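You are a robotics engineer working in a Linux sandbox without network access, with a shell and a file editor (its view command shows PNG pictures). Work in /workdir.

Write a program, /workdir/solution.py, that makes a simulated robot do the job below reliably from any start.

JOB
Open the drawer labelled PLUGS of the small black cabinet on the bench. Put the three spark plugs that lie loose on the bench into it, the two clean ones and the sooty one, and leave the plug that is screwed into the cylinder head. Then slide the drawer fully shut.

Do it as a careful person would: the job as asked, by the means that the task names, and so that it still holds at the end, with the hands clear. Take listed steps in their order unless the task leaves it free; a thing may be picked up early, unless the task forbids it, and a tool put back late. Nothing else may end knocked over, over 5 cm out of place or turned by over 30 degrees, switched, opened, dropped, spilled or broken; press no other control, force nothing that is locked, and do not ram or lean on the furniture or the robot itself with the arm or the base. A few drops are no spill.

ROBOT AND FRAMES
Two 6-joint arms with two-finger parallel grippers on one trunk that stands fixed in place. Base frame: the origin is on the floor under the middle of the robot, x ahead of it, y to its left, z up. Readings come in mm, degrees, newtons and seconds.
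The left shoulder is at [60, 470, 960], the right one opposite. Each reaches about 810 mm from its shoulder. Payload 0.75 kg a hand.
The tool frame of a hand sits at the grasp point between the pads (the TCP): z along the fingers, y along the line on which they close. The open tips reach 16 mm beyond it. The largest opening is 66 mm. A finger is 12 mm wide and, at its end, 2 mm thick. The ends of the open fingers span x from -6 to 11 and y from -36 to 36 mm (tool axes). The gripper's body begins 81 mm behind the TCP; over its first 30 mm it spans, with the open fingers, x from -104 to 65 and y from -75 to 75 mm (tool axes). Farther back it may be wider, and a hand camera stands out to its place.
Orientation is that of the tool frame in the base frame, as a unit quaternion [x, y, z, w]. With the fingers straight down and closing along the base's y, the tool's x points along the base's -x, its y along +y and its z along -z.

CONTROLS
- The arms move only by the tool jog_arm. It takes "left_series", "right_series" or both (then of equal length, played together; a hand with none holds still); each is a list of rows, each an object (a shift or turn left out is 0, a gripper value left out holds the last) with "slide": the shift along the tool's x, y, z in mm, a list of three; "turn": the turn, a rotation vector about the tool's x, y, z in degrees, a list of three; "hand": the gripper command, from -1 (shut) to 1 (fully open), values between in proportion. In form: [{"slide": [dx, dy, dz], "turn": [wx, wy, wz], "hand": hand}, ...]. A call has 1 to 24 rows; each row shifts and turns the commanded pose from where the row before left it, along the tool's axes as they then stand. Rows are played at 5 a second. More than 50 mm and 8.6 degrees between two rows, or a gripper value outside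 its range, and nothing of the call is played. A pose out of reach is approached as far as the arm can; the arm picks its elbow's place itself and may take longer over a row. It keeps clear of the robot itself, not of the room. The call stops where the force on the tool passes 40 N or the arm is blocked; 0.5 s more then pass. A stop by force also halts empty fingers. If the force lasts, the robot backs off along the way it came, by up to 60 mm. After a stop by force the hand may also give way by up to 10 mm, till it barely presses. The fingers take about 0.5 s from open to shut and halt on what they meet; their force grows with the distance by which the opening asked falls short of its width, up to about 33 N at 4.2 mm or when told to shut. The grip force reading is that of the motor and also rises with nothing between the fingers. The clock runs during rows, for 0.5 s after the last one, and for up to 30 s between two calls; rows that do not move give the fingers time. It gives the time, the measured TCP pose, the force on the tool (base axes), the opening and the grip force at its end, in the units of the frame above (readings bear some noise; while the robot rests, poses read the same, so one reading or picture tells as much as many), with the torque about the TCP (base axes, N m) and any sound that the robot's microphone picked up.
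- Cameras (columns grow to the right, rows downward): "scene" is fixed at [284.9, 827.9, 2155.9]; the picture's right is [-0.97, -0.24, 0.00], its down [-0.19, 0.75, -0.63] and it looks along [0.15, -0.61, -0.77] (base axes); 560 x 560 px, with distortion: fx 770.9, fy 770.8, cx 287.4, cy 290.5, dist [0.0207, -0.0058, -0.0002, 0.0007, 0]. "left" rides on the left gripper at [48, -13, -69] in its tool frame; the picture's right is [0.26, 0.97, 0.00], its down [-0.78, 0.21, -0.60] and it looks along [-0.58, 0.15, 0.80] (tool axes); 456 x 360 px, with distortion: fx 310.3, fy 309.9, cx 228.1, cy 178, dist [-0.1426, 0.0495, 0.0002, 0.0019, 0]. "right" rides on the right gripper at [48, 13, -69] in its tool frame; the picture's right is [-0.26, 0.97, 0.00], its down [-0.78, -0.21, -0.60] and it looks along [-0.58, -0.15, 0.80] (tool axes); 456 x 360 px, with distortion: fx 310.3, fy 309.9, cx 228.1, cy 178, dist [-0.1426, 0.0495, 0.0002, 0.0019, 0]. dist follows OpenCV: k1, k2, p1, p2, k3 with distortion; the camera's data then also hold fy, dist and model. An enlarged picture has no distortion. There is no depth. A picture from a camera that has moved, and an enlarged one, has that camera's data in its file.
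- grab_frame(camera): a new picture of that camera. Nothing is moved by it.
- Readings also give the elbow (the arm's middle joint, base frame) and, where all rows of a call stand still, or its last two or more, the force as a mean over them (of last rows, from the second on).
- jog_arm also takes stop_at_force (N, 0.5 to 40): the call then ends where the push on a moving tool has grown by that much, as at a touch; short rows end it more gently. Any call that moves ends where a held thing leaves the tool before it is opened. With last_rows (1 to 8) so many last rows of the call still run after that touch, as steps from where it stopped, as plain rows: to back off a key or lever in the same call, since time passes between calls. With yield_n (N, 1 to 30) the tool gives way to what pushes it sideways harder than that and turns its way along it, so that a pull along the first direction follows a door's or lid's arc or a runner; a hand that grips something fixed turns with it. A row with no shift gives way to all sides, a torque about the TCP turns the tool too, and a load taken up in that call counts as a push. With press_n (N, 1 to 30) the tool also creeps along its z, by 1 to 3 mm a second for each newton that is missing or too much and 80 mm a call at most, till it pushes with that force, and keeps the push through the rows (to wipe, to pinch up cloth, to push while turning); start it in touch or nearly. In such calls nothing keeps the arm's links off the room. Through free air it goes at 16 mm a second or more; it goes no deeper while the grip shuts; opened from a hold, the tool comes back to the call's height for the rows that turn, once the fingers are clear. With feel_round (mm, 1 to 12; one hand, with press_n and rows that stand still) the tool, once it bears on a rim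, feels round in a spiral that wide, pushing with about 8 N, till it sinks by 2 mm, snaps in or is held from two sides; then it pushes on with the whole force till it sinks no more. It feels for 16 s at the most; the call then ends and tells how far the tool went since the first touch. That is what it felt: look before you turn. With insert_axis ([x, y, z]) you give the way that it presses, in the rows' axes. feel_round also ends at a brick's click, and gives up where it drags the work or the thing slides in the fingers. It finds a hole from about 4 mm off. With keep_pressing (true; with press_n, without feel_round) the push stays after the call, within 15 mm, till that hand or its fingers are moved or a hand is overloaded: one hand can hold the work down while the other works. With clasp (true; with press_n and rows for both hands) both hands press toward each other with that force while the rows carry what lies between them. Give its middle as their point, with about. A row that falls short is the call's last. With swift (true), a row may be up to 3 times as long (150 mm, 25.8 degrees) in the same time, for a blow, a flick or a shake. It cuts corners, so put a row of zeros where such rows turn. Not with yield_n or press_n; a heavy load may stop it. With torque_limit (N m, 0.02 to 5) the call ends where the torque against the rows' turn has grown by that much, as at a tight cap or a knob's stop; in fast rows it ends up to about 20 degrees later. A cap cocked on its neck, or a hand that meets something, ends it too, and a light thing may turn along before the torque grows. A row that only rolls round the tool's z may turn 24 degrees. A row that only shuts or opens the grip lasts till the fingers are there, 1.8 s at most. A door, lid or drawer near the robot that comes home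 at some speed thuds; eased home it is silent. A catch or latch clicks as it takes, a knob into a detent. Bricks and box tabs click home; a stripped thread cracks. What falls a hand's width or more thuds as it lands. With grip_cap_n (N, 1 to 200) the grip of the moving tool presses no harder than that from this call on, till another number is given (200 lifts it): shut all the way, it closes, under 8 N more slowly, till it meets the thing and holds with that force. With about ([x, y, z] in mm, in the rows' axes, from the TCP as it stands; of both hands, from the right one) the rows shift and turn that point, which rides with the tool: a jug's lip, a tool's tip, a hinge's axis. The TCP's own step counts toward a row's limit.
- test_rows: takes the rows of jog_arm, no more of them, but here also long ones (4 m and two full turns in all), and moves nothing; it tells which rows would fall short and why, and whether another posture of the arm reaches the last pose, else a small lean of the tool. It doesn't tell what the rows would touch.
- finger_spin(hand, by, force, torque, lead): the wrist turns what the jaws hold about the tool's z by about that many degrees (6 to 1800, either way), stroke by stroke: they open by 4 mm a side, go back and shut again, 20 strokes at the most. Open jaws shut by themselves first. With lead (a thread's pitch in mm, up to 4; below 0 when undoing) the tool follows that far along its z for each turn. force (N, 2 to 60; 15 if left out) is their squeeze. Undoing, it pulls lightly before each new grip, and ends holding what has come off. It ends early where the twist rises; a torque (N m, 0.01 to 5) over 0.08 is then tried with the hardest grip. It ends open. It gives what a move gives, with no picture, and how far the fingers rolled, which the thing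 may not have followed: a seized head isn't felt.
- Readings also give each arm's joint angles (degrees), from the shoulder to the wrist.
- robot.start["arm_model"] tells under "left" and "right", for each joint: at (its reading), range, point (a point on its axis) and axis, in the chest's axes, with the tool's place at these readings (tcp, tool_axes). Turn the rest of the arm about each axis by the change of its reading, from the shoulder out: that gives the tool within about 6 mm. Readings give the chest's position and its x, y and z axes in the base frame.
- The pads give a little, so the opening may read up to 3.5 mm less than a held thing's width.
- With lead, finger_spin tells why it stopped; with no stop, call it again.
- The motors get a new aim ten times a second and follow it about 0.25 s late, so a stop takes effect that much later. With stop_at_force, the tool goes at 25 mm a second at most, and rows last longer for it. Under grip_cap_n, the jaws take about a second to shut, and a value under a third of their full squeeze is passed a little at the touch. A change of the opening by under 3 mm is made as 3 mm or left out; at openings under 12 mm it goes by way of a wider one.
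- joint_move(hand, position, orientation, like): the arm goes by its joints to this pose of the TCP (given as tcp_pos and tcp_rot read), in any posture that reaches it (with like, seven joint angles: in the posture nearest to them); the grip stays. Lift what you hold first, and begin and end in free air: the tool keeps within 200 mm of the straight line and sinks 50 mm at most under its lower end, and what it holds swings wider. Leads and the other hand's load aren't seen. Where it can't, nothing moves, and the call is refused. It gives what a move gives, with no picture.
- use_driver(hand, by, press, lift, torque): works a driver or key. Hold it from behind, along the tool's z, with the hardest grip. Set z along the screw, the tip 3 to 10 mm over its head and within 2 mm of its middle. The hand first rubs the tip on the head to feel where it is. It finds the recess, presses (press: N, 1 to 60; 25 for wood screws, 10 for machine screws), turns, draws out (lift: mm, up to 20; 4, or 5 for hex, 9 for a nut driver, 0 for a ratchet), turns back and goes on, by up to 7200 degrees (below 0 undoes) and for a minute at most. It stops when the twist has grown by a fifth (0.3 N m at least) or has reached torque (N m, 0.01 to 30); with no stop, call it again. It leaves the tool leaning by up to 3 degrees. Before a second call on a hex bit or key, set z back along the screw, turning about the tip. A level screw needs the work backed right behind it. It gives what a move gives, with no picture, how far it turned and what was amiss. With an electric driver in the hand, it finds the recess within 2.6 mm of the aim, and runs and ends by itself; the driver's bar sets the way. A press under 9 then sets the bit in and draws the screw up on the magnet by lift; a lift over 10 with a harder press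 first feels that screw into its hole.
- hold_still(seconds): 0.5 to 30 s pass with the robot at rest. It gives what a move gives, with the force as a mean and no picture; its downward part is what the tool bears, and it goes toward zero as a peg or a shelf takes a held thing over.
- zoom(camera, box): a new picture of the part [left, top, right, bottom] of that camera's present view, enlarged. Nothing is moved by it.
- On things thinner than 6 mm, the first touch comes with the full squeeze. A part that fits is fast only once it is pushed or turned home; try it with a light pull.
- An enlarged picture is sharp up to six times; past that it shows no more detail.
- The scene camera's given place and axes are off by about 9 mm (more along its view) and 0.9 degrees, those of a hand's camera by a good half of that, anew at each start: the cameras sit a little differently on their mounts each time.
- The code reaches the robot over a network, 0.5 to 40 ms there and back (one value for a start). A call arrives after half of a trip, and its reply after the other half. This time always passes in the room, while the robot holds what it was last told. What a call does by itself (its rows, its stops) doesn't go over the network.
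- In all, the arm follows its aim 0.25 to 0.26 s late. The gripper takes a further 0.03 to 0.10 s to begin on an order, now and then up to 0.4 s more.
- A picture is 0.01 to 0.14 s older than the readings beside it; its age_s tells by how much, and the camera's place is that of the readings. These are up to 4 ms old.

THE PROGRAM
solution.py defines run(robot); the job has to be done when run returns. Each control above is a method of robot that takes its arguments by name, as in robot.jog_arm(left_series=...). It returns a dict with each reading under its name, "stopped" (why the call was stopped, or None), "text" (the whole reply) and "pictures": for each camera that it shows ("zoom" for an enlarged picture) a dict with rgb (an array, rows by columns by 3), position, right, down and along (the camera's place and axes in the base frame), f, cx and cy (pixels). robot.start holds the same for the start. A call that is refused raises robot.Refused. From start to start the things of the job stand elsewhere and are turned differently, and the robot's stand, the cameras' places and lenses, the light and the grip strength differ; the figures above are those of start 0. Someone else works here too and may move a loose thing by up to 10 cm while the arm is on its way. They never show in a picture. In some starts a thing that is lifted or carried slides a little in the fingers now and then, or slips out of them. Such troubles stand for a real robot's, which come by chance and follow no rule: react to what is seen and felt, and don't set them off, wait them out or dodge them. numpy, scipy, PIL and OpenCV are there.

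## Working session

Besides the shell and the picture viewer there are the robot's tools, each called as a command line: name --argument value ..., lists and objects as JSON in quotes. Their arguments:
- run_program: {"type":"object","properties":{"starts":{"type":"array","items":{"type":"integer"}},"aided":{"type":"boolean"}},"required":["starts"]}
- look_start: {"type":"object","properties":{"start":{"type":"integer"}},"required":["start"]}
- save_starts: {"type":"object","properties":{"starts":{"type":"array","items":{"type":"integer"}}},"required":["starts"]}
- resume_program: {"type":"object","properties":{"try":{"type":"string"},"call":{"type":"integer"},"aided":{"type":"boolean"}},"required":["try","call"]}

Start 0 reads:
t: 0.0
left_tcp_pos: [300.1, 470.1, 1158.0]
left_tcp_rot: [0.001, 1.0, -0.001, -0.003]
left_ft_force: [0.1, -0.1, -1.3]
left_ft_torque: [0.01, 0.06, 0.0]
left_grip_width: 66.0
left_gripper_force: 0.0
left_joint angles: [-0.1, -19.3, 0.0, 90.8, 0.1, 108.9, -0.2]
left_elbow: [17.1, 469.9, 1263.0]
right_tcp_pos: [300.5, -470.3, 1158.7]
right_tcp_rot: [0.002, 1.0, -0.001, -0.003]
right_ft_force: [-0.3, -0.2, 0.0]
right_ft_torque: [-0.04, -0.03, 0.02]
right_grip_width: 66.0
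right_gripper_force: 0.0
right_joint angles: [0.0, -19.3, 0.0, 90.7, -0.1, 108.9, 0.2]
right_elbow: [16.9, -470.0, 1262.9]
chest position: [0.0, -0.1, 960.1]
chest axes: [[1.0, 0.0, 0.0], [0.0, 1.0, 0.0], [0.0, 0.0, 1.0]]
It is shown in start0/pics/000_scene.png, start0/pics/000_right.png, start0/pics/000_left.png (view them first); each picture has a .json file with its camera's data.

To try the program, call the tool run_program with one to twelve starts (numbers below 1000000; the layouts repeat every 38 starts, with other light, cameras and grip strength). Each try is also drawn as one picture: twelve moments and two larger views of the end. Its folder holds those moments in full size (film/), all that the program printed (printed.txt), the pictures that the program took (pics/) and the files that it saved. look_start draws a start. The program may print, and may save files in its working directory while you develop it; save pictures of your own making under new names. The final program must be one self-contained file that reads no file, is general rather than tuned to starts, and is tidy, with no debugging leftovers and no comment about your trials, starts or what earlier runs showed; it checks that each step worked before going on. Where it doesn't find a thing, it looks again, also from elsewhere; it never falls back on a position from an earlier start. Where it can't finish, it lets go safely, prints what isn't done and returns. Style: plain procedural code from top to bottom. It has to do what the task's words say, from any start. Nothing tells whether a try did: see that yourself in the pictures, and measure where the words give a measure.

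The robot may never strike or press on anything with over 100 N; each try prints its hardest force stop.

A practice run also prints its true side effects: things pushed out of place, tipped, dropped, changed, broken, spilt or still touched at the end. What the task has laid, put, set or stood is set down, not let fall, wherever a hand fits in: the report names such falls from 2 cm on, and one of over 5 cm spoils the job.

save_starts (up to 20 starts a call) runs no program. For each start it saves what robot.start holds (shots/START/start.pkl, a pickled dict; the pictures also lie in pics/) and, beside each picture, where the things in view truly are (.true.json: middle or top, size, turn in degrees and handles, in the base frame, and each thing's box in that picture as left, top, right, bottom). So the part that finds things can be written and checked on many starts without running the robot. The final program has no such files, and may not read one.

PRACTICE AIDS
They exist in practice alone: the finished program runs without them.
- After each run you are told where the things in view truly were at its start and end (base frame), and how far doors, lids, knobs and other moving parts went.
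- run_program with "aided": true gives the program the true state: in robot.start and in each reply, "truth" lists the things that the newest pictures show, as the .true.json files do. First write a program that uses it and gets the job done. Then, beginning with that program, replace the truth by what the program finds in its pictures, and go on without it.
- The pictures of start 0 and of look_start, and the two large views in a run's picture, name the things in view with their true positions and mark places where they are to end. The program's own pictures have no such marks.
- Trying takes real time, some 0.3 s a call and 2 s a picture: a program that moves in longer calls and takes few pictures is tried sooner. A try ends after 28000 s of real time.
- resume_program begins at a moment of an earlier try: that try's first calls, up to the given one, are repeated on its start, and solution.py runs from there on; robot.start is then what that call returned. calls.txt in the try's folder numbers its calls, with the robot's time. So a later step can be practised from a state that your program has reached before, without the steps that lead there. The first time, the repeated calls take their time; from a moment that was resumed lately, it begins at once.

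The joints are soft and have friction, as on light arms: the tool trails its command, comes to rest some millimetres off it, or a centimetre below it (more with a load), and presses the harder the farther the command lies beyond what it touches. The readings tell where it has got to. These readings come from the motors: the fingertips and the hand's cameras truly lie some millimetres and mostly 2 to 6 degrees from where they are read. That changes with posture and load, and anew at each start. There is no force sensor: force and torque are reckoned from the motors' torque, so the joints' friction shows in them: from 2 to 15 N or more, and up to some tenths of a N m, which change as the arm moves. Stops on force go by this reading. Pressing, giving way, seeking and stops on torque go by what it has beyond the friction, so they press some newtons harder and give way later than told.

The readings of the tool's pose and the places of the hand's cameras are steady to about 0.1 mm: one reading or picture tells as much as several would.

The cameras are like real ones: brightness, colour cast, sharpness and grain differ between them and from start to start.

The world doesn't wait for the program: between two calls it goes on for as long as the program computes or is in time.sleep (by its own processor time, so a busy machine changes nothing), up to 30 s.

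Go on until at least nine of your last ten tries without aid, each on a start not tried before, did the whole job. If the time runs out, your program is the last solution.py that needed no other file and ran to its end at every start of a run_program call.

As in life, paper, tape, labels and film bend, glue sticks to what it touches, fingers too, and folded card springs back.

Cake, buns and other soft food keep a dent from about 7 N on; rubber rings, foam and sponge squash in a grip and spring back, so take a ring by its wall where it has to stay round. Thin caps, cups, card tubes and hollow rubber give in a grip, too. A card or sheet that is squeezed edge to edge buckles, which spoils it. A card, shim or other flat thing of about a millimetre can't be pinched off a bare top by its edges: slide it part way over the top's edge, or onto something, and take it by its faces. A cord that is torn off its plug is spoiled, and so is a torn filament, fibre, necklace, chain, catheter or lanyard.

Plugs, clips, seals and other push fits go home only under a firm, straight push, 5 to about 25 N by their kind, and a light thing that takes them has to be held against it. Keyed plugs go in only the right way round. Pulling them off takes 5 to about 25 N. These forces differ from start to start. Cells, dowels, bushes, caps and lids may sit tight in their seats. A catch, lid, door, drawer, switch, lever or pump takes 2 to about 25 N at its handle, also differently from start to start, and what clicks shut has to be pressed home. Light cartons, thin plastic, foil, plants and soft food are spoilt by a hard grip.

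```bash
cd /workdir; ls -laR . | head -50; cat start0/pics/*.json; nproc; free -g; python3 -V; python3 -c "import cv2, scipy, numpy; print(cv2.__version__, scipy.__version__, numpy.__version__)"
```

```text
.:
total 16
drwxr-xr-x  4 agent agent 4096 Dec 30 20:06 .
drwxr-xr-x 22 root  root  4096 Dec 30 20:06 ..
drwxr-xr-x  2 agent agent 4096 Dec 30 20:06 pics
drwxr-xr-x  3 agent agent 4096 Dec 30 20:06 start0

./pics:
total 8
drwxr-xr-x 2 agent agent 4096 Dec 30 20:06 .
drwxr-xr-x 4 agent agent 4096 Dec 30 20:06 ..

./start0:
total 12
drwxr-xr-x 3 agent agent 4096 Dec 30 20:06 .
drwxr-xr-x 4 agent agent 4096 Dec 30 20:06 ..
drwxr-xr-x 2 agent agent 4096 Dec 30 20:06 pics

./start0/pics:
total 868
drwxr-xr-x 2 agent agent   4096 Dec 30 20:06 .
drwxr-xr-x 3 agent agent   4096 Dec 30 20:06 ..
-rw-r--r-- 1 agent agent    275 Jan  1  1970 000_left.json
-rw-r--r-- 1 agent agent 191953 Jan  1  1970 000_left.png
-rw-r--r-- 1 agent agent    276 Jan  1  1970 000_right.json
-rw-r--r-- 1 agent agent 210396 Jan  1  1970 000_right.png
-rw-r--r-- 1 agent agent    274 Jan  1  1970 000_scene.json
-rw-r--r-- 1 agent agent 461939 Jan  1  1970 000_scene.png
{"position": [252.7, 458.1, 1227.9], "right": [-0.2539, 0.9673, -0.0013], "down": [0.7792, 0.2053, 0.5922], "along": [0.5731, 0.1493, -0.8058], "f": 310.3, "cx": 228.1, "cy": 178.0, "fy": 309.9, "dist": [-0.1426, 0.0495, 0.0002, 0.0019, 0], "model": "radial", "age_s": 0.033}{"position": [253.2, -457.6, 1228.3], "right": [0.2612, 0.9653, -0.0032], "down": [0.7771, -0.2083, 0.594], "along": [0.5727, -0.1576, -0.8046], "f": 310.3, "cx": 228.1, "cy": 178.0, "fy": 309.9, "dist": [-0.1426, 0.0495, 0.0002, 0.0019, 0], "model": "radial", "age_s": 0.046}{"position": [284.9, 827.9, 2155.9], "right": [-0.9705, -0.241, 0.0], "down": [-0.1868, 0.7521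, -0.632], "along": [0.1523, -0.6134, -0.7749], "f": 770.9, "cx": 287.4, "cy": 290.5, "fy": 770.8, "dist": [0.0207, -0.0058, -0.0002, 0.0007, 0], "model": "radial", "age_s": 0.025}2
               total        used        free      shared  buff/cache   available
Mem:               3           0           3           0           0           3
Swap:              0           0           0
Python 3.13.15
4.12.0 1.16.1 2.3.5
```

View /workdir/start0/pics/000_scene.png

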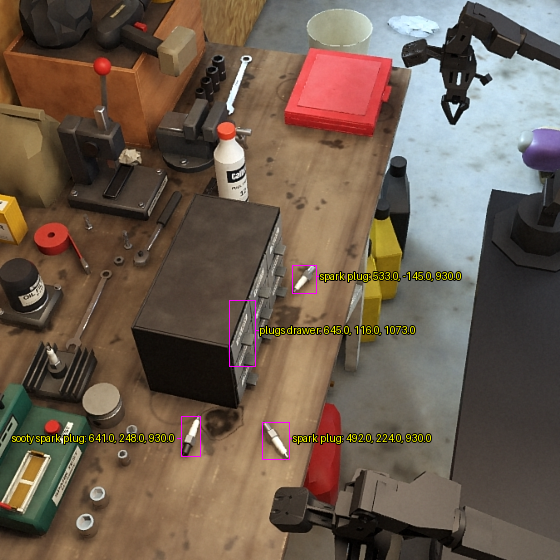

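View /workdir/start0/pics/000_right.png

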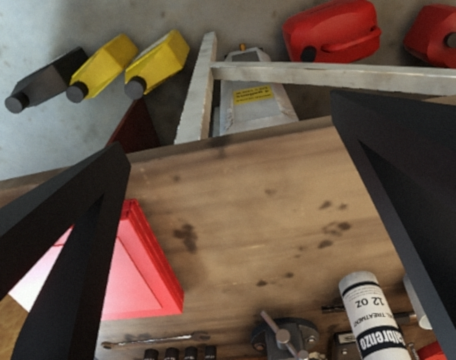

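View /workdir/start0/pics/000_left.png

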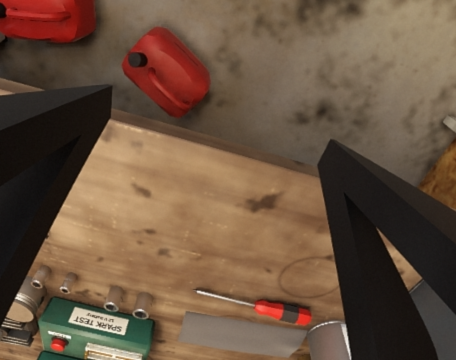

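save_starts --starts '[0,1,2,3,4,5,6,7,8,9,10,11,12,13,14,15,16,17,18,19]'

```text
shots/0: start.pkl, pics/000_scene.true.json, pics/000_right.true.json, pics/000_left.true.json
shots/1: start.pkl, pics/000_scene.true.json, pics/000_right.true.json, pics/000_left.true.json
shots/2: start.pkl, pics/000_scene.true.json, pics/000_right.true.json, pics/000_left.true.json
shots/3: start.pkl, pics/000_scene.true.json, pics/000_right.true.json, pics/000_left.true.json
shots/4: start.pkl, pics/000_scene.true.json, pics/000_right.true.json, pics/000_left.true.json
shots/5: start.pkl, pics/000_scene.true.json, pics/000_right.true.json, pics/000_left.true.json
shots/6: start.pkl, pics/000_scene.true.json, pics/000_right.true.json, pics/000_left.true.json
shots/7: start.pkl, pics/000_scene.true.json, pics/000_right.true.json, pics/000_left.true.json
shots/8: start.pkl, pics/000_scene.true.json, pics/000_right.true.json, pics/000_left.true.json
shots/9: start.pkl, pics/000_scene.true.json, pics/000_right.true.json, pics/000_left.true.json
shots/10: start.pkl, pics/000_scene.true.json, pics/000_right.true.json, pics/000_left.true.json
shots/11: start.pkl, pics/000_scene.true.json, pics/000_right.true.json, pics/000_left.true.json
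shots/12: start.pkl, pics/000_scene.true.json, pics/000_right.true.json, pics/000_left.true.json
shots/13: start.pkl, pics/000_scene.true.json, pics/000_right.true.json, pics/000_left.true.json
shots/14: start.pkl, pics/000_scene.true.json, pics/000_right.true.json, pics/000_left.true.json
shots/15: start.pkl, pics/000_scene.true.json, pics/000_right.true.json, pics/000_left.true.json
shots/16: start.pkl, pics/000_scene.true.json, pics/000_right.true.json, pics/000_left.true.json
shots/17: start.pkl, pics/000_scene.true.json, pics/000_right.true.json, pics/000_left.true.json
shots/18: start.pkl, pics/000_scene.true.json, pics/000_right.true.json, pics/000_left.true.json
shots/19: start.pkl, pics/000_scene.true.json, pics/000_right.true.json, pics/000_left.true.json
```

look_start --start 1

```text
t: 0.0
left_tcp_pos: [300.6, 470.4, 1157.6]
left_tcp_rot: [0.0, 1.0, 0.0, -0.004]
left_ft_force: [0.3, -0.1, 0.6]
left_ft_torque: [-0.01, 0.0, 0.02]
left_grip_width: 66.0
left_gripper_force: 0.1
left_joint angles: [-0.1, -19.2, 0.0, 90.8, 0.0, 108.9, -0.2]
left_elbow: [17.7, 470.0, 1262.9]
right_tcp_pos: [300.5, -470.3, 1158.2]
right_tcp_rot: [0.003, 1.0, 0.0, -0.003]
right_ft_force: [0.2, -0.4, -0.6]
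right_ft_torque: [-0.01, 0.03, -0.01]
right_grip_width: 66.0
right_gripper_force: 0.1
right_joint angles: [-0.1, -19.2, 0.0, 90.8, 0.1, 108.9, 0.2]
right_elbow: [17.0, -470.1, 1263.1]
chest position: [0.1, -0.1, 959.8]
chest axes: [[1.0, 0.0, 0.0], [0.0, 1.0, 0.0], [0.0, 0.0, 1.0]]
pictures: runs/002_start1/pics/000_scene.png, runs/002_start1/pics/000_right.png, runs/002_start1/pics/000_left.png
```

```bash
cd /workdir; ls -R shots/0 runs; cat shots/0/pics/*.true.json; python3 -c "
import pickle
d=pickle.load(open('shots/0/start.pkl','rb'))
for k,v in d.items():
    if k=='pictures':
        for c,p in v.items():
            print(c,{a:(b if a!='rgb' else b.shape) for a,b in p.items()})
    else: print(k,':',v)
"
```

```text
runs:
002_start1

runs/002_start1:
pics

runs/002_start1/pics:
000_left.json
000_left.png
000_right.json
000_right.png
000_scene.json
000_scene.png

shots/0:
pics
start.pkl

shots/0/pics:
000_left.json
000_left.png
000_left.true.json
000_right.json
000_right.png
000_right.true.json
000_scene.json
000_scene.png
000_scene.true.json
{"time_s": 0.0, "things": [{"name": "plugs drawer", "centre": [645.0, 116.0, 1073.0], "handles": [[564.0, 116.0, 1067.0]], "moves": "slides", "axis": [-1.0, 0.0, 0.0], "now": 0.0, "shut_open": [0.0, 121.0]}, {"name": "spark plug", "centre": [533.0, -145.0, 930.0], "size": [77.0, 22.0, 19.0], "yaw": 71.0, "tilt": 0, "foot_top_z": [920.0, 939.0]}, {"name": "sooty spark plug", "centre": [641.0, 248.0, 930.0], "size": [77.0, 22.0, 19.0], "yaw": -90.0, "tilt": 0, "foot_top_z": [920.0, 939.0]}, {"name": "spark plug", "centre": [492.0, 224.0, 930.0], "size": [77.0, 22.0, 19.0], "yaw": 136.0, "tilt": 0, "foot_top_z": [920.0, 939.0]}]}{"time_s": 0.0, "things": [{"name": "plugs drawer", "centre": [645.0, 116.0, 1073.0], "handles": [[564.0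, 116.0, 1067.0]], "moves": "slides", "axis": [-1.0, 0.0, 0.0], "now": 0.0, "shut_open": [0.0, 121.0]}, {"name": "spark plug", "centre": [533.0, -145.0, 930.0], "size": [77.0, 22.0, 19.0], "yaw": 71.0, "tilt": 0, "foot_top_z": [920.0, 939.0]}, {"name": "sooty spark plug", "centre": [641.0, 248.0, 930.0], "size": [77.0, 22.0, 19.0], "yaw": -90.0, "tilt": 0, "foot_top_z": [920.0, 939.0]}, {"name": "spark plug", "centre": [492.0, 224.0, 930.0], "size": [77.0, 22.0, 19.0], "yaw": 136.0, "tilt": 0, "foot_top_z": [920.0, 939.0]}]}{"time_s": 0.0, "things": [{"name": "plugs drawer", "centre": [645.0, 116.0, 1073.0], "handles": [[564.0, 116.0, 1067.0]], "moves": "slides", "axis": [-1.0, 0.0, 0.0], "now": 0.0, "shut_open": [0.0, 121.0], "box": [229, 300, 255, 366]}, {"name": "spark plug", "centre": [533.0, -145.0, 930.0], "size": [77.0, 22.0, 19.0], "yaw": 71.0, "tilt": 0, "foot_top_z": [920.0, 939.0], "box": [292, 265, 316, 293]}, {"name": "sooty spark plug", "centre": [641.0, 248.0, 930.0], "size": [77.0, 22.0, 19.0], "yaw": -90.0, "tilt": 0, "foot_top_z": [920.0, 939.0], "box": [181, 416, 200, 456]}, {"name": "spark plug", "centre": [492.0, 224.0, 930.0], "size": [77.0, 22.0, 19.0], "yaw": 136.0, "tilt": 0, "foot_top_z": [920.0, 939.0], "box": [262, 422, 289, 459]}]}stopped : None
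text : t: 0.0
left_tcp_pos: [300.1, 470.1, 1158.0]
left_tcp_rot: [0.001, 1.0, -0.001, -0.003]
left_ft_force: [0.1, -0.1, -1.3]
left_ft_torque: [0.01, 0.06, 0.0]
left_grip_width: 66.0
left_gripper_force: 0.0
left_joint angles: [-0.1, -19.3, 0.0, 90.8, 0.1, 108.9, -0.2]
left_elbow: [17.1, 469.9, 1263.0]
right_tcp_pos: [300.5, -470.3, 1158.7]
right_tcp_rot: [0.002, 1.0, -0.001, -0.003]
right_ft_force: [-0.3, -0.2, 0.0]
right_ft_torque: [-0.04, -0.03, 0.02]
right_grip_width: 66.0
right_gripper_force: 0.0
right_joint angles: [0.0, -19.3, 0.0, 90.7, -0.1, 108.9, 0.2]
right_elbow: [16.9, -470.0, 1262.9]
chest position: [0.0, -0.1, 960.1]
chest axes: [[1.0, 0.0, 0.0], [0.0, 1.0, 0.0], [0.0, 0.0, 1.0]]
t : 0.0
left_tcp_pos : [300.1, 470.1, 1158.0]
left_tcp_rot : [0.001, 1.0, -0.001, -0.003]
left_ft_force : [0.1, -0.1, -1.3]
left_ft_torque : [0.01, 0.06, 0.0]
left_grip_width : 66.0
left_gripper_force : 0.0
left_joint angles : [-0.1, -19.3, 0.0, 90.8, 0.1, 108.9, -0.2]
left_elbow : [17.1, 469.9, 1263.0]
right_tcp_pos : [300.5, -470.3, 1158.7]
right_tcp_rot : [0.002, 1.0, -0.001, -0.003]
right_ft_force : [-0.3, -0.2, 0.0]
right_ft_torque : [-0.04, -0.03, 0.02]
right_grip_width : 66.0
right_gripper_force : 0.0
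right_joint angles : [0.0, -19.3, 0.0, 90.7, -0.1, 108.9, 0.2]
right_elbow : [16.9, -470.0, 1262.9]
chest position : [0.0, -0.1, 960.1]
chest axes : [[1.0, 0.0, 0.0], [0.0, 1.0, 0.0], [0.0, 0.0, 1.0]]
scene {'position': array([ 284.9,  827.9, 2155.9]), 'right': array([-0.9705, -0.241 ,  0.    ]), 'down': array([-0.1868,  0.7521, -0.632 ]), 'along': array([ 0.1523, -0.6134, -0.7749]), 'f': 770.9, 'cx': 287.4, 'cy': 290.5, 'fy': 770.8, 'dist': array([ 0.0207, -0.0058, -0.0002,  0.0007,  0.    ]), 'model': 'radial', 'age_s': 0.025, 'rgb': (560, 560, 3)}
right {'position': array([ 253.2, -457.6, 1228.3]), 'right': array([ 0.2612,  0.9653, -0.0032]), 'down': array([ 0.7771, -0.2083,  0.594 ]), 'along': array([ 0.5727, -0.1576, -0.8046]), 'f': 310.3, 'cx': 228.1, 'cy': 178.0, 'fy': 309.9, 'dist': array([-0.1426,  0.0495,  0.0002,  0.0019,  0.    ]), 'model': 'radial', 'age_s': 0.046, 'rgb': (360, 456, 3)}
left {'position': array([ 252.7,  458.1, 1227.9]), 'right': array([-0.2539,  0.9673, -0.0013]), 'down': array([0.7792, 0.2053, 0.5922]), 'along': array([ 0.5731,  0.1493, -0.8058]), 'f': 310.3, 'cx': 228.1, 'cy': 178.0, 'fy': 309.9, 'dist': array([-0.1426,  0.0495,  0.0002,  0.0019,  0.    ]), 'model': 'radial', 'age_s': 0.033, 'rgb': (360, 456, 3)}
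arm_model : {'left': {'at': [-0.12, -19.32, 0.0, 90.84, 0.11, 108.88, -0.24], 'range': [[-175.0, 175.0], [-104.0, 70.0], [0.0, 0.0], [2.0, 178.0], [-175.0, 175.0], [-105.0, 126.0], [-175.0, 175.0]], 'point': [[60.0, 470.0, -48.0], [60.0, 470.0, 0.0], [60.0, 470.0, 0.0], [16.9, 469.9, 302.8], [206.6, 470.3, 366.2], [301.5, 470.5, 397.9], [300.7, 470.3, 293.1]], 'axis': [[0.0, 0.0, -1.0], [-0.0021, 1.0, 0.0], [0.0, 0.0, 0.0], [-0.0021, 1.0, 0.0], [-0.9484, -0.0019, -0.3169], [-0.0015, 1.0, -0.0017], [0.007, 0.0018, 1.0]], 'slides': [False, False, False, False, False, False, False], 'tcp': [300.1, 470.1, 198.1], 'tool_axes': [[-1.0, 0.002, 0.0062], [0.002, 1.0, -0.0018], [-0.0062, -0.0018, -1.0]]}, 'right': {'at': [-0.05, -19.28, 0.0, 90.7, -0.06, 108.93, 0.2], 'range': [[-175.0, 175.0], [-104.0, 70.0], [0.0, 0.0], [2.0, 178.0], [-175.0, 175.0], [-105.0, 126.0], [-175.0, 175.0]], 'point': [[60.0, -470.0, -48.1], [60.0, -470.0, 0.0], [60.0, -470.0, 0.0], [17.2, -470.0, 302.8], [206.7, -470.1, 366.6], [301.5, -470.2, 398.4], [300.9, -470.3, 293.7]], 'axis': [[0.0, 0.0, 1.0], [0.0009, 1.0, 0.0], [0.0, 0.0, 0.0], [0.0009, 1.0, 0.0], [0.9479, -0.0008, 0.3186], [0.0012, 1.0, -0.0011], [-0.0061, -0.001, -1.0]], 'slides': [False, False, False, False, False, False, False], 'tcp': [300.4, -470.4, 198.7], 'tool_axes': [[-1.0, 0.0054, 0.0053], [0.0054, 1.0, -0.0011], [-0.0053, -0.0011, -1.0]]}}
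```

```bash
cd /workdir; mkdir -p tmp; python3 -c "
import pickle,cv2,numpy as np
for g in range(5):
    ims=[]
    for s in range(4*g,4*g+4):
        d=pickle.load(open(f'shots/{s}/start.pkl','rb'))
        im=d['pictures']['scene']['rgb'][:,:,::-1].copy()
        cv2.putText(im,str(s),(5,25),0,0.8,(0,255,255),2)
        ims.append(im)
    cv2.imwrite(f'tmp/m{g}.png',np.vstack([np.hstack(ims[:2]),np.hstack(ims[2:])]))
"
```

```text
(no output)
```

View /workdir/tmp/m0.png

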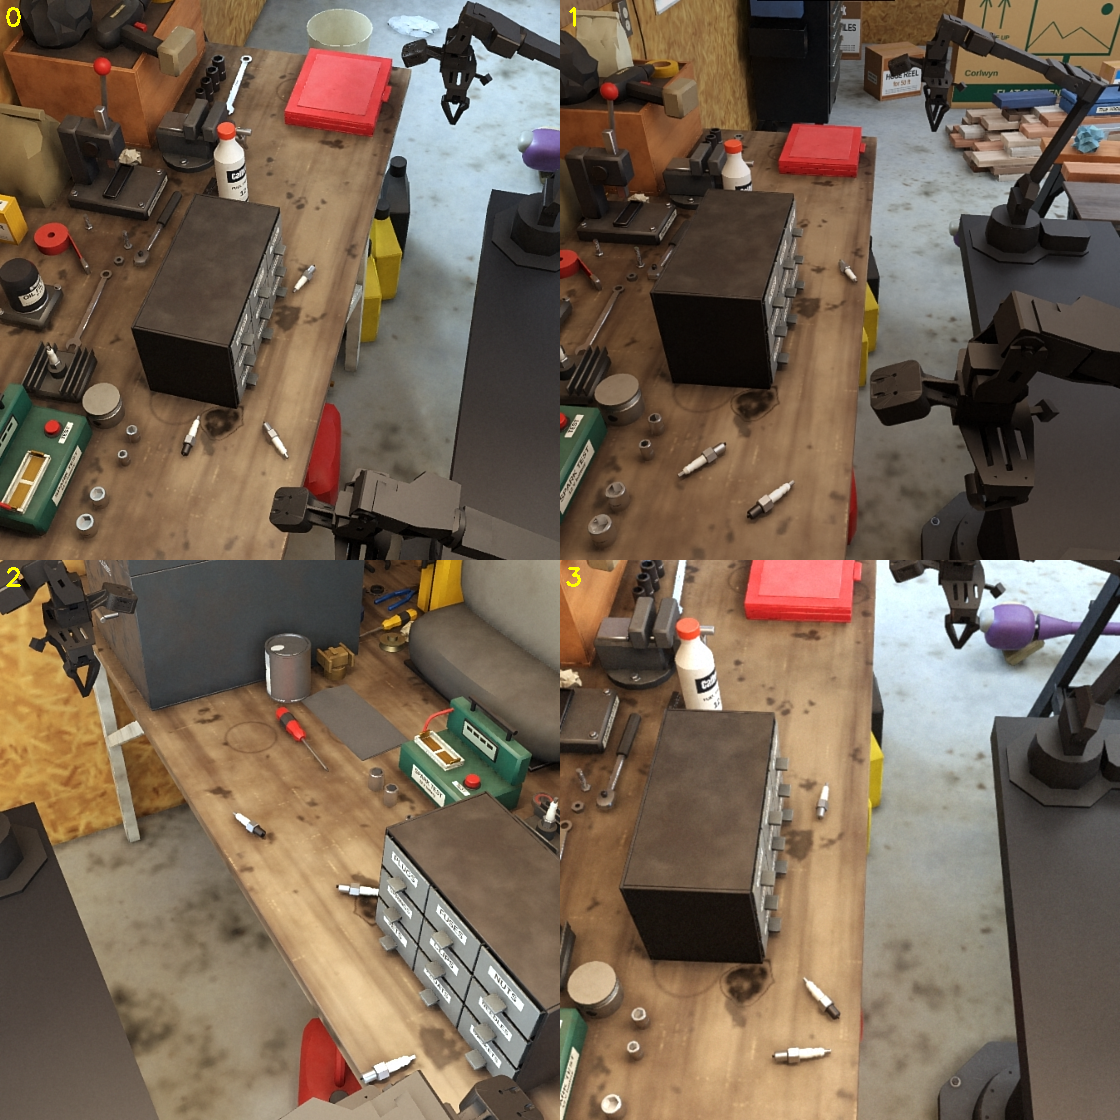

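View /workdir/tmp/m1.png

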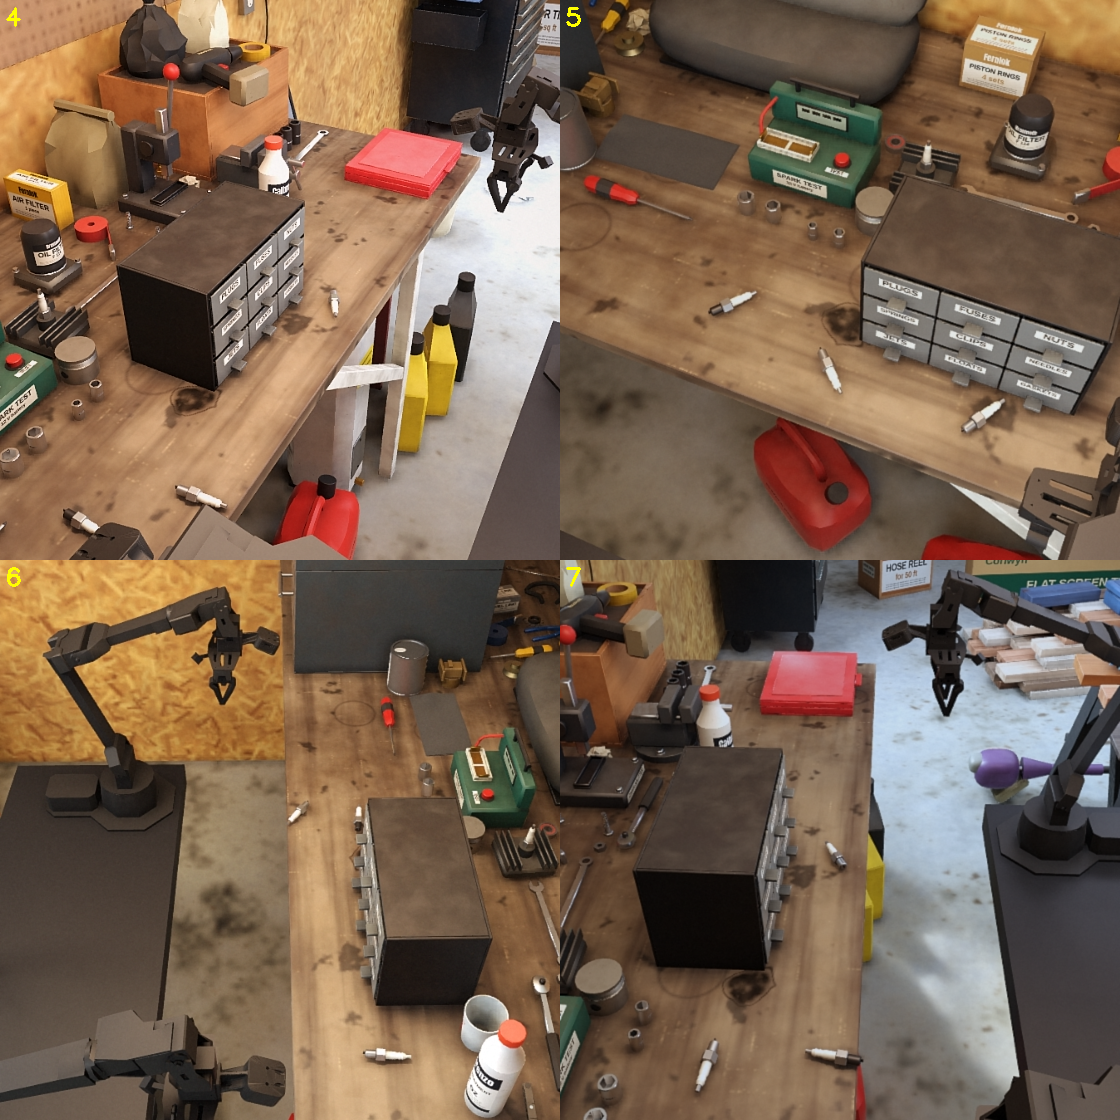

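```bash
cd /workdir; python3 -c "
import json,pickle
for s in range(20):
    d=json.load(open(f'shots/{s}/pics/000_scene.true.json'))
    p=pickle.load(open(f'shots/{s}/start.pkl','rb'))
    print(s, p['pictures']['scene']['position'], p['pictures']['scene']['f'], p['chest position'],p['left_tcp_pos'])
    for t in d['things']:
        if 'handles' in t: print('   ',t['name'],t['centre'],t['handles'],t['axis'],t['shut_open'],t['now'])
        else: print('   ',t['name'],t['centre'],t['size'],t['yaw'],t['tilt'],t['foot_top_z'])
"
```

```text
0 [ 284.9  827.9 2155.9] 770.9 [0.0, -0.1, 960.1] [300.1, 470.1, 1158.0]
    plugs drawer [645.0, 116.0, 1073.0] [[564.0, 116.0, 1067.0]] [-1.0, 0.0, 0.0] [0.0, 121.0] 0.0
    spark plug [533.0, -145.0, 930.0] [77.0, 22.0, 19.0] 71.0 0 [920.0, 939.0]
    sooty spark plug [641.0, 248.0, 930.0] [77.0, 22.0, 19.0] -90.0 0 [920.0, 939.0]
    spark plug [492.0, 224.0, 930.0] [77.0, 22.0, 19.0] 136.0 0 [920.0, 939.0]
1 [ 421.   819.7 1642.4] 559.2 [0.1, -0.1, 959.8] [300.6, 470.4, 1157.6]
    plugs drawer [645.0, 116.0, 1073.0] [[564.0, 116.0, 1067.0]] [-1.0, 0.0, 0.0] [0.0, 121.0] 0.0
    spark plug [470.0, -165.0, 930.0] [77.0, 22.0, 19.0] 121.0 0 [920.0, 939.0]
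    sooty spark plug [539.0, 380.0, 930.0] [77.0, 22.0, 19.0] -132.0 0 [920.0, 939.0]
    spark plug [654.0, 328.0, 930.0] [77.0, 22.0, 19.0] 47.0 0 [920.0, 939.0]
2 [ 130.1 -622.8 1800. ] 739.7 [0.1, 0.1, 960.0] [300.5, 469.9, 1158.2]
    plugs drawer [645.0, -84.0, 1073.0] [[564.0, -84.0, 1067.0]] [-1.0, 0.0, 0.0] [0.0, 121.0] 0.0
    spark plug [463.0, -251.0, 930.0] [77.0, 22.0, 19.0] -3.0 0 [920.0, 939.0]
    sooty spark plug [494.0, 256.0, 930.0] [77.0, 22.0, 19.0] 107.0 0 [920.0, 939.0]
    spark plug [591.0, 30.0, 930.0] [77.0, 22.0, 19.0] -36.0 0 [920.0, 939.0]
    nuts drawer [645.0, -296.0, 1073.0] [[564.0, -296.0, 1067.0]] [-1.0, 0.0, 0.0] [0.0, 121.0] 0.0
    needles drawer [645.0, -295.0, 1009.0] [[564.0, -295.0, 1003.0]] [-1.0, 0.0, 0.0] [0.0, 121.0] 0.0
    gaskets drawer [645.0, -295.0, 945.0] [[564.0, -295.0, 939.0]] [-1.0, 0.0, 0.0] [0.0, 121.0] 0.0
    screwdriver [690.0, 426.0, 931.0] [207.0, 28.0, 28.0] -90.0 3 [913.0, 950.0]
3 [ 431.8  538.  1957.1] 770.9 [-0.0, -0.1, 960.1] [300.4, 470.2, 1158.2]
    plugs drawer [645.0, -34.0, 1073.0] [[564.0, -34.0, 1067.0]] [-1.0, 0.0, 0.0] [0.0, 121.0] 0.0
    spark plug [508.0, -288.0, 930.0] [77.0, 22.0, 19.0] -96.0 0 [920.0, 939.0]
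    sooty spark plug [490.0, 78.0, 930.0] [77.0, 22.0, 19.0] -48.0 0 [920.0, 939.0]
    spark plug [509.0, 163.0, 930.0] [77.0, 22.0, 19.0] -172.0 0 [920.0, 939.0]
    nuts drawer [645.0, -246.0, 1073.0] [[564.0, -246.0, 1067.0]] [-1.0, 0.0, 0.0] [0.0, 121.0] 0.0
    needles drawer [645.0, -245.0, 1009.0] [[564.0, -245.0, 1003.0]] [-1.0, 0.0, 0.0] [0.0, 121.0] 0.0
    additive bottle cap [740.0, -480.0, 1129.0] [37.0, 37.0, 18.0] -90.0 0 [1120.0, 1138.0]
4 [ 133.   674.9 1742.9] 716.5 [-0.1, -0.1, 960.0] [300.1, 470.3, 1158.5]
    plugs drawer [695.0, -84.0, 1073.0] [[614.0, -84.0, 1067.0]] [-1.0, 0.0, 0.0] [0.0, 121.0] 0.0
    spark plug [550.0, -328.0, 930.0] [77.0, 22.0, 19.0] 118.0 0 [920.0, 939.0]
    sooty spark plug [639.0, 278.0, 930.0] [77.0, 22.0, 19.0] 177.0 0 [920.0, 939.0]
    spark plug [527.0, 169.0, 930.0] [77.0, 22.0, 19.0] -176.0 0 [920.0, 939.0]
    nuts drawer [695.0, -296.0, 1073.0] [[614.0, -296.0, 1067.0]] [-1.0, 0.0, 0.0] [0.0, 121.0] 0.0
5 [  10.2 -347.3 1923.1] 770.9 [-0.0, -0.0, 959.9] [300.5, 469.8, 1158.0]
    plugs drawer [645.0, -184.0, 1073.0] [[564.0, -184.0, 1067.0]] [-1.0, 0.0, 0.0] [0.0, 121.0] 0.0
    spark plug [528.0, -336.0, 930.0] [77.0, 22.0, 19.0] -30.0 0 [920.0, 939.0]
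    sooty spark plug [565.0, 80.0, 930.0] [77.0, 22.0, 19.0] -37.0 0 [920.0, 939.0]
    spark plug [509.0, -109.0, 930.0] [77.0, 22.0, 19.0] -135.0 0 [920.0, 939.0]
    nuts drawer [645.0, -396.0, 1073.0] [[564.0, -396.0, 1067.0]] [-1.0, 0.0, 0.0] [0.0, 121.0] 0.0
    needles drawer [645.0, -395.0, 1009.0] [[564.0, -395.0, 1003.0]] [-1.0, 0.0, 0.0] [0.0, 121.0] 0.0
    fuses drawer [645.0, -290.0, 1073.0] [[564.0, -290.0, 1067.0]] [-1.0, 0.0, 0.0] [0.0, 121.0] 0.0
    gaskets drawer [645.0, -395.0, 945.0] [[564.0, -395.0, 939.0]] [-1.0, 0.0, 0.0] [0.0, 121.0] 0.0
    clips drawer [645.0, -289.0, 1009.0] [[564.0, -289.0, 1003.0]] [-1.0, 0.0, 0.0] [0.0, 121.0] 0.0
    black parts cabinet [665.0, -290.0, 1020.0] [330.0, 170.0, 200.0] -90.0 0 [920.0, 1120.0]
    floats drawer [645.0, -289.0, 945.0] [[564.0, -289.0, 939.0]] [-1.0, 0.0, 0.0] [0.0, 121.0] 0.0
    washer [670.0, -279.0, 999.0] [32.0, 32.0, 3.0] -87.0 0 [998.0, 1001.0]
6 [ 404.5 -889.6 2118.9] 770.9 [0.1, -0.1, 960.1] [300.3, 470.2, 1158.1]
    plugs drawer [645.0, 116.0, 1073.0] [[564.0, 116.0, 1067.0]] [-1.0, 0.0, 0.0] [0.0, 121.0] 0.0
    spark plug [590.0, -256.0, 930.0] [77.0, 22.0, 19.0] -5.0 0 [920.0, 939.0]
    sooty spark plug [587.0, 313.0, 930.0] [77.0, 22.0, 19.0] 84.0 0 [920.0, 939.0]
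    spark plug [454.0, 328.0, 930.0] [77.0, 22.0, 19.0] -125.0 0 [920.0, 939.0]
7 [ 425.7  726.1 1783.3] 730.0 [0.3, -0.0, 960.1] [300.4, 469.6, 1158.3]
    plugs drawer [645.0, -84.0, 1073.0] [[564.0, -84.0, 1067.0]] [-1.0, 0.0, 0.0] [0.0, 121.0] 0.0
    spark plug [489.0, -302.0, 930.0] [77.0, 22.0, 19.0] -62.0 0 [920.0, 939.0]
    sooty spark plug [464.0, 130.0, 930.0] [77.0, 22.0, 19.0] -10.0 0 [920.0, 939.0]
    spark plug [634.0, 154.0, 930.0] [77.0, 22.0, 19.0] 84.0 0 [920.0, 939.0]
    nuts drawer [645.0, -296.0, 1073.0] [[564.0, -296.0, 1067.0]] [-1.0, 0.0, 0.0] [0.0, 121.0] 0.0
    needles drawer [645.0, -295.0, 1009.0] [[564.0, -295.0, 1003.0]] [-1.0, 0.0, 0.0] [0.0, 121.0] 0.0
    gaskets drawer [645.0, -295.0, 945.0] [[564.0, -295.0, 939.0]] [-1.0, 0.0, 0.0] [0.0, 121.0] 0.0
    additive bottle cap [740.0, -530.0, 1129.0] [37.0, 37.0, 18.0] -90.0 0 [1120.0, 1138.0]
8 [ 323.4  642.8 1853.2] 627.8 [0.0, -0.0, 959.9] [300.4, 470.3, 1158.0]
    plugs drawer [645.0, 116.0, 1073.0] [[564.0, 116.0, 1067.0]] [-1.0, 0.0, 0.0] [0.0, 121.0] 0.0
    spark plug [518.0, -222.0, 930.0] [77.0, 22.0, 19.0] -64.0 0 [920.0, 939.0]
    sooty spark plug [576.0, 372.0, 930.0] [77.0, 22.0, 19.0] 123.0 0 [920.0, 939.0]
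    spark plug [595.0, 257.0, 930.0] [77.0, 22.0, 19.0] 23.0 0 [920.0, 939.0]
9 [ 239.2 -503.9 1976.8] 717.0 [-0.1, -0.0, 959.8] [300.0, 470.1, 1158.0]
    plugs drawer [645.0, 116.0, 1073.0] [[564.0, 116.0, 1067.0]] [-1.0, 0.0, 0.0] [0.0, 121.0] 0.0
    spark plug [465.0, -191.0, 930.0] [77.0, 22.0, 19.0] -111.0 0 [920.0, 939.0]
    sooty spark plug [566.0, 417.0, 930.0] [77.0, 22.0, 19.0] 148.0 0 [920.0, 939.0]
    spark plug [601.0, 323.0, 930.0] [77.0, 22.0, 19.0] 163.0 0 [920.0, 939.0]
10 [ 780.1  610.5 1832.7] 572.0 [0.1, 0.1, 959.9] [300.2, 469.8, 1158.2]
    plugs drawer [645.0, 116.0, 1073.0] [[564.0, 116.0, 1067.0]] [-1.0, 0.0, 0.0] [0.0, 121.0] 0.0
    spark plug [467.0, -251.0, 930.0] [77.0, 22.0, 19.0] -114.0 0 [920.0, 939.0]
    sooty spark plug [658.0, 233.0, 930.0] [77.0, 22.0, 19.0] -92.0 0 [920.0, 939.0]
    spark plug [598.0, 361.0, 930.0] [77.0, 22.0, 19.0] -34.0 0 [920.0, 939.0]
11 [ 146.1  481.6 1939. ] 586.1 [0.0, 0.1, 959.9] [300.1, 470.2, 1158.3]
    plugs drawer [645.0, 116.0, 1073.0] [[564.0, 116.0, 1067.0]] [-1.0, 0.0, 0.0] [0.0, 121.0] 0.0
    spark plug [534.0, -201.0, 930.0] [77.0, 22.0, 19.0] 62.0 0 [920.0, 939.0]
    sooty spark plug [671.0, 364.0, 930.0] [77.0, 22.0, 19.0] 81.0 0 [920.0, 939.0]
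    spark plug [596.0, 372.0, 930.0] [77.0, 22.0, 19.0] 129.0 0 [920.0, 939.0]
12 [ 715.2  773.7 1649.1] 600.6 [-0.1, 0.1, 960.0] [300.3, 470.2, 1158.0]
    plugs drawer [645.0, -34.0, 1073.0] [[564.0, -34.0, 1067.0]] [-1.0, 0.0, 0.0] [0.0, 121.0] 0.0
    spark plug [453.0, -323.0, 930.0] [77.0, 22.0, 19.0] -77.0 0 [920.0, 939.0]
    sooty spark plug [459.0, 65.0, 930.0] [77.0, 22.0, 19.0] -102.0 0 [920.0, 939.0]
    spark plug [503.0, 214.0, 930.0] [77.0, 22.0, 19.0] 48.0 0 [920.0, 939.0]
    nuts drawer [645.0, -246.0, 1073.0] [[564.0, -246.0, 1067.0]] [-1.0, 0.0, 0.0] [0.0, 121.0] -0.0
    needles drawer [645.0, -245.0, 1009.0] [[564.0, -245.0, 1003.0]] [-1.0, 0.0, 0.0] [0.0, 121.0] 0.0
    additive bottle cap [740.0, -480.0, 1129.0] [37.0, 37.0, 18.0] -90.0 0 [1120.0, 1138.0]
13 [-478.   652.2 1817.5] 670.9 [-0.0, -0.1, 959.9] [300.3, 470.0, 1157.9]
    plugs drawer [645.0, 116.0, 1073.0] [[564.0, 116.0, 1067.0]] [-1.0, 0.0, 0.0] [0.0, 121.0] 0.0
    spark plug [598.0, -193.0, 930.0] [77.0, 22.0, 19.0] -12.0 0 [920.0, 939.0]Traceback (most recent call last):
  File "<string>", line 9, in <module>
    else: print('   ',t['name'],t['centre'],t['size'],t['yaw'],t['tilt'],t['foot_top_z'])
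                                ~^^^^^^^^^^
KeyError: 'centre'
```

save_starts --starts '[20,21,22,23,24,25,26,27,28,29,30,31,32,33,34,35,36,37,38,39]'

```text
shots/20: start.pkl, pics/000_scene.true.json, pics/000_right.true.json, pics/000_left.true.json
shots/21: start.pkl, pics/000_scene.true.json, pics/000_right.true.json, pics/000_left.true.json
shots/22: start.pkl, pics/000_scene.true.json, pics/000_right.true.json, pics/000_left.true.json
shots/23: start.pkl, pics/000_scene.true.json, pics/000_right.true.json, pics/000_left.true.json
shots/24: start.pkl, pics/000_scene.true.json, pics/000_right.true.json, pics/000_left.true.json
shots/25: start.pkl, pics/000_scene.true.json, pics/000_right.true.json, pics/000_left.true.json
shots/26: start.pkl, pics/000_scene.true.json, pics/000_right.true.json, pics/000_left.true.json
shots/27: start.pkl, pics/000_scene.true.json, pics/000_right.true.json, pics/000_left.true.json
shots/28: start.pkl, pics/000_scene.true.json, pics/000_right.true.json, pics/000_left.true.json
shots/29: start.pkl, pics/000_scene.true.json, pics/000_right.true.json, pics/000_left.true.json
shots/30: start.pkl, pics/000_scene.true.json, pics/000_right.true.json, pics/000_left.true.json
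shots/31: start.pkl, pics/000_scene.true.json, pics/000_right.true.json, pics/000_left.true.json
shots/32: start.pkl, pics/000_scene.true.json, pics/000_right.true.json, pics/000_left.true.json
shots/33: start.pkl, pics/000_scene.true.json, pics/000_right.true.json, pics/000_left.true.json
shots/34: start.pkl, pics/000_scene.true.json, pics/000_right.true.json, pics/000_left.true.json
shots/35: start.pkl, pics/000_scene.true.json, pics/000_right.true.json, pics/000_left.true.json
shots/36: start.pkl, pics/000_scene.true.json, pics/000_right.true.json, pics/000_left.true.json
shots/37: start.pkl, pics/000_scene.true.json, pics/000_right.true.json, pics/000_left.true.json
shots/38: start.pkl, pics/000_scene.true.json, pics/000_right.true.json, pics/000_left.true.json
shots/39: start.pkl, pics/000_scene.true.json, pics/000_right.true.json, pics/000_left.true.json
```

```bash
cd /workdir; cat shots/13/pics/000_scene.true.json; echo; python3 -c "
import json,pickle
for s in range(40):
    d=json.load(open(f'shots/{s}/pics/000_scene.true.json'))
    p=pickle.load(open(f'shots/{s}/start.pkl','rb'))
    o=f'{s} cam '+str([int(v) for v in p['pictures']['scene']['position']])
    for t in d['things']:
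        if t['name']=='plugs drawer': o+=' H'+str(t.get('handles'))+str(t.get('axis'))
        elif 'spark plug' in t['name']: o+=' '+('S' if 'soot' in t['name'] else 'P')+str([int(v) for v in t.get('centre',[0,0])[:2]])+str(t.get('yaw'))
    print(o)
"
```

```text
{"time_s": 0.0, "things": [{"name": "plugs drawer", "centre": [645.0, 116.0, 1073.0], "handles": [[564.0, 116.0, 1067.0]], "moves": "slides", "axis": [-1.0, 0.0, 0.0], "now": 0.0, "shut_open": [0.0, 121.0], "box": [191, 290, 239, 329]}, {"name": "spark plug", "centre": [598.0, -193.0, 930.0], "size": [77.0, 22.0, 19.0], "yaw": -12.0, "tilt": 0, "foot_top_z": [920.0, 939.0], "box": [321, 311, 338, 330]}, {"name": "bench drawers drawer7", "top": [656.0, 116.0, 1062.0], "size": [93.0, 139.0], "yaw": -90.0}, {"name": "sooty spark plug", "centre": [509.0, 436.0, 930.0], "size": [77.0, 22.0, 19.0], "yaw": -139.0, "tilt": 0, "foot_top_z": [920.0, 939.0], "box": [68, 441, 109, 454]}, {"name": "spark plug", "centre": [603.0, 282.0, 930.0], "size": [77.0, 22.0, 19.0], "yaw": 43.0, "tilt": 0, "foot_top_z": [920.0, 939.0], "box": [134, 387, 165, 398]}]}
0 cam [284, 827, 2155] H[[564.0, 116.0, 1067.0]][-1.0, 0.0, 0.0] P[533, -145]71.0 S[641, 248]-90.0 P[492, 224]136.0
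1 cam [421, 819, 1642] H[[564.0, 116.0, 1067.0]][-1.0, 0.0, 0.0] P[470, -165]121.0 S[539, 380]-132.0 P[654, 328]47.0
2 cam [130, -622, 1800] H[[564.0, -84.0, 1067.0]][-1.0, 0.0, 0.0] P[463, -251]-3.0 S[494, 256]107.0 P[591, 30]-36.0
3 cam [431, 538, 1957] H[[564.0, -34.0, 1067.0]][-1.0, 0.0, 0.0] P[508, -288]-96.0 S[490, 78]-48.0 P[509, 163]-172.0
4 cam [133, 674, 1742] H[[614.0, -84.0, 1067.0]][-1.0, 0.0, 0.0] P[550, -328]118.0 S[639, 278]177.0 P[527, 169]-176.0
5 cam [10, -347, 1923] H[[564.0, -184.0, 1067.0]][-1.0, 0.0, 0.0] P[528, -336]-30.0 S[565, 80]-37.0 P[509, -109]-135.0
6 cam [404, -889, 2118] H[[564.0, 116.0, 1067.0]][-1.0, 0.0, 0.0] P[590, -256]-5.0 S[587, 313]84.0 P[454, 328]-125.0
7 cam [425, 726, 1783] H[[564.0, -84.0, 1067.0]][-1.0, 0.0, 0.0] P[489, -302]-62.0 S[464, 130]-10.0 P[634, 154]84.0
8 cam [323, 642, 1853] H[[564.0, 116.0, 1067.0]][-1.0, 0.0, 0.0] P[518, -222]-64.0 S[576, 372]123.0 P[595, 257]23.0
9 cam [239, -503, 1976] H[[564.0, 116.0, 1067.0]][-1.0, 0.0, 0.0] P[465, -191]-111.0 S[566, 417]148.0 P[601, 323]163.0
10 cam [780, 610, 1832] H[[564.0, 116.0, 1067.0]][-1.0, 0.0, 0.0] P[467, -251]-114.0 S[658, 233]-92.0 P[598, 361]-34.0
11 cam [146, 481, 1939] H[[564.0, 116.0, 1067.0]][-1.0, 0.0, 0.0] P[534, -201]62.0 S[671, 364]81.0 P[596, 372]129.0
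12 cam [715, 773, 1649] H[[564.0, -34.0, 1067.0]][-1.0, 0.0, 0.0] P[453, -323]-77.0 S[459, 65]-102.0 P[503, 214]48.0
13 cam [-478, 652, 1817] H[[564.0, 116.0, 1067.0]][-1.0, 0.0, 0.0] P[598, -193]-12.0 S[509, 436]-139.0 P[603, 282]43.0
14 cam [345, 560, 1943] H[[614.0, -84.0, 1067.0]][-1.0, 0.0, 0.0] P[515, -333]-61.0 S[658, 305]142.0 P[632, 192]112.0
15 cam [126, -807, 1679] H[[564.0, -84.0, 1067.0]][-1.0, 0.0, 0.0] P[548, -479]-56.0 S[493, 190]47.0 P[637, 182]8.0
16 cam [454, 679, 1843] H[[564.0, 116.0, 1067.0]][-1.0, 0.0, 0.0] P[480, -215]-116.0 S[554, 231]-141.0 P[666, 333]-90.0
17 cam [269, 775, 1674] H[[564.0, 116.0, 1067.0]][-1.0, 0.0, 0.0] P[564, -195]11.0 S[560, 347]-179.0 P[570, 295]151.0
18 cam [264, 830, 2154] H[[564.0, -34.0, 1067.0]][-1.0, 0.0, 0.0] P[518, -184]-72.0 S[499, 155]-10.0 P[588, 100]-125.0
19 cam [223, -618, 1879] H[[564.0, 116.0, 1067.0]][-1.0, 0.0, 0.0] P[521, -213]-6.0 S[579, 432]175.0 P[635, 319]97.0
20 cam [228, -719, 1738] H[[564.0, 116.0, 1067.0]][-1.0, 0.0, 0.0] P[504, -219]-66.0 S[515, 249]-147.0 P[627, 334]79.0
21 cam [239, 592, 1874] H[[564.0, -84.0, 1067.0]][-1.0, 0.0, 0.0] P[541, -295]-112.0 S[544, 222]-53.0 P[610, 118]85.0
22 cam [388, 668, 1839] H[[564.0, 116.0, 1067.0]][-1.0, 0.0, 0.0] P[456, -57]-90.0 S[503, 364]107.0 P[540, 240]-134.0
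23 cam [294, 613, 1872] H[[564.0, -84.0, 1067.0]][-1.0, 0.0, 0.0] P[512, -344]-128.0 S[500, 167]76.0 P[651, 141]24.0
24 cam [117, 481, 1907] H[[564.0, -134.0, 1067.0]][-1.0, 0.0, 0.0] P[506, -314]72.0 S[522, 161]-162.0 P[568, -27]-151.0
25 cam [147, -1010, 1916] H[[564.0, 116.0, 1067.0]][-1.0, 0.0, 0.0] P[652, -209]-85.0 S[616, 341]-105.0 P[496, 203]-77.0
26 cam [-66, 616, 2200] H[[564.0, -84.0, 1067.0]][-1.0, 0.0, 0.0] P[571, -425]-18.0 S[493, 264]117.0 P[650, 85]57.0
27 cam [329, 586, 1927] H[[564.0, -84.0, 1067.0]][-1.0, 0.0, 0.0] P[539, -420]-134.0 S[594, 276]125.0 P[454, 79]-99.0
28 cam [166, 728, 1699] H[[564.0, 116.0, 1067.0]][-1.0, 0.0, 0.0] P[572, -220]144.0 S[504, 403]130.0 P[633, 336]50.0
29 cam [276, -512, 1947] H[[564.0, -34.0, 1067.0]][-1.0, 0.0, 0.0] P[464, -326]-11.0 S[568, 90]-58.0 P[479, 86]-107.0
30 cam [294, 598, 1884] H[[564.0, -84.0, 1067.0]][-1.0, 0.0, 0.0] P[494, -277]140.0 S[603, 98]129.0 P[472, 138]101.0
31 cam [566, 1092, 1893] H[[564.0, 116.0, 1067.0]][-1.0, 0.0, 0.0] P[484, -205]79.0 S[621, 383]113.0 P[543, 235]121.0
32 cam [435, 564, 1951] H[[564.0, 116.0, 1067.0]][-1.0, 0.0, 0.0] P[561, -187]-175.0 S[464, 423]-153.0 P[656, 232]-39.0
33 cam [-102, 487, 1737] H[[564.0, 116.0, 1067.0]][-1.0, 0.0, 0.0] P[634, -228]-32.0 S[658, 279]-80.0 P[500, 288]117.0
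34 cam [-16, -720, 1649] H[[564.0, -84.0, 1067.0]][-1.0, 0.0, 0.0] P[554, -453]-114.0 S[568, 183]14.0 P[593, 257]22.0
35 cam [683, 689, 1837] H[[614.0, -134.0, 1067.0]][-1.0, 0.0, 0.0] P[562, -332]-140.0 S[660, 122]-30.0 P[552, 13]-68.0
36 cam [429, 789, 1699] H[[564.0, 116.0, 1067.0]][-1.0, 0.0, 0.0] P[540, -118]-72.0 S[583, 235]-137.0 P[665, 305]-82.0
37 cam [-90, -530, 1718] H[[564.0, -84.0, 1067.0]][-1.0, 0.0, 0.0] P[515, -141]100.0 S[503, 51]-10.0 P[491, -42]-133.0
38 cam [461, 787, 1699] H[[564.0, 116.0, 1067.0]][-1.0, 0.0, 0.0] P[533, -145]71.0 S[641, 248]-90.0 P[492, 224]136.0
39 cam [278, 670, 1814] H[[564.0, 116.0, 1067.0]][-1.0, 0.0, 0.0] P[470, -165]121.0 S[539, 380]-132.0 P[654, 328]47.0
```

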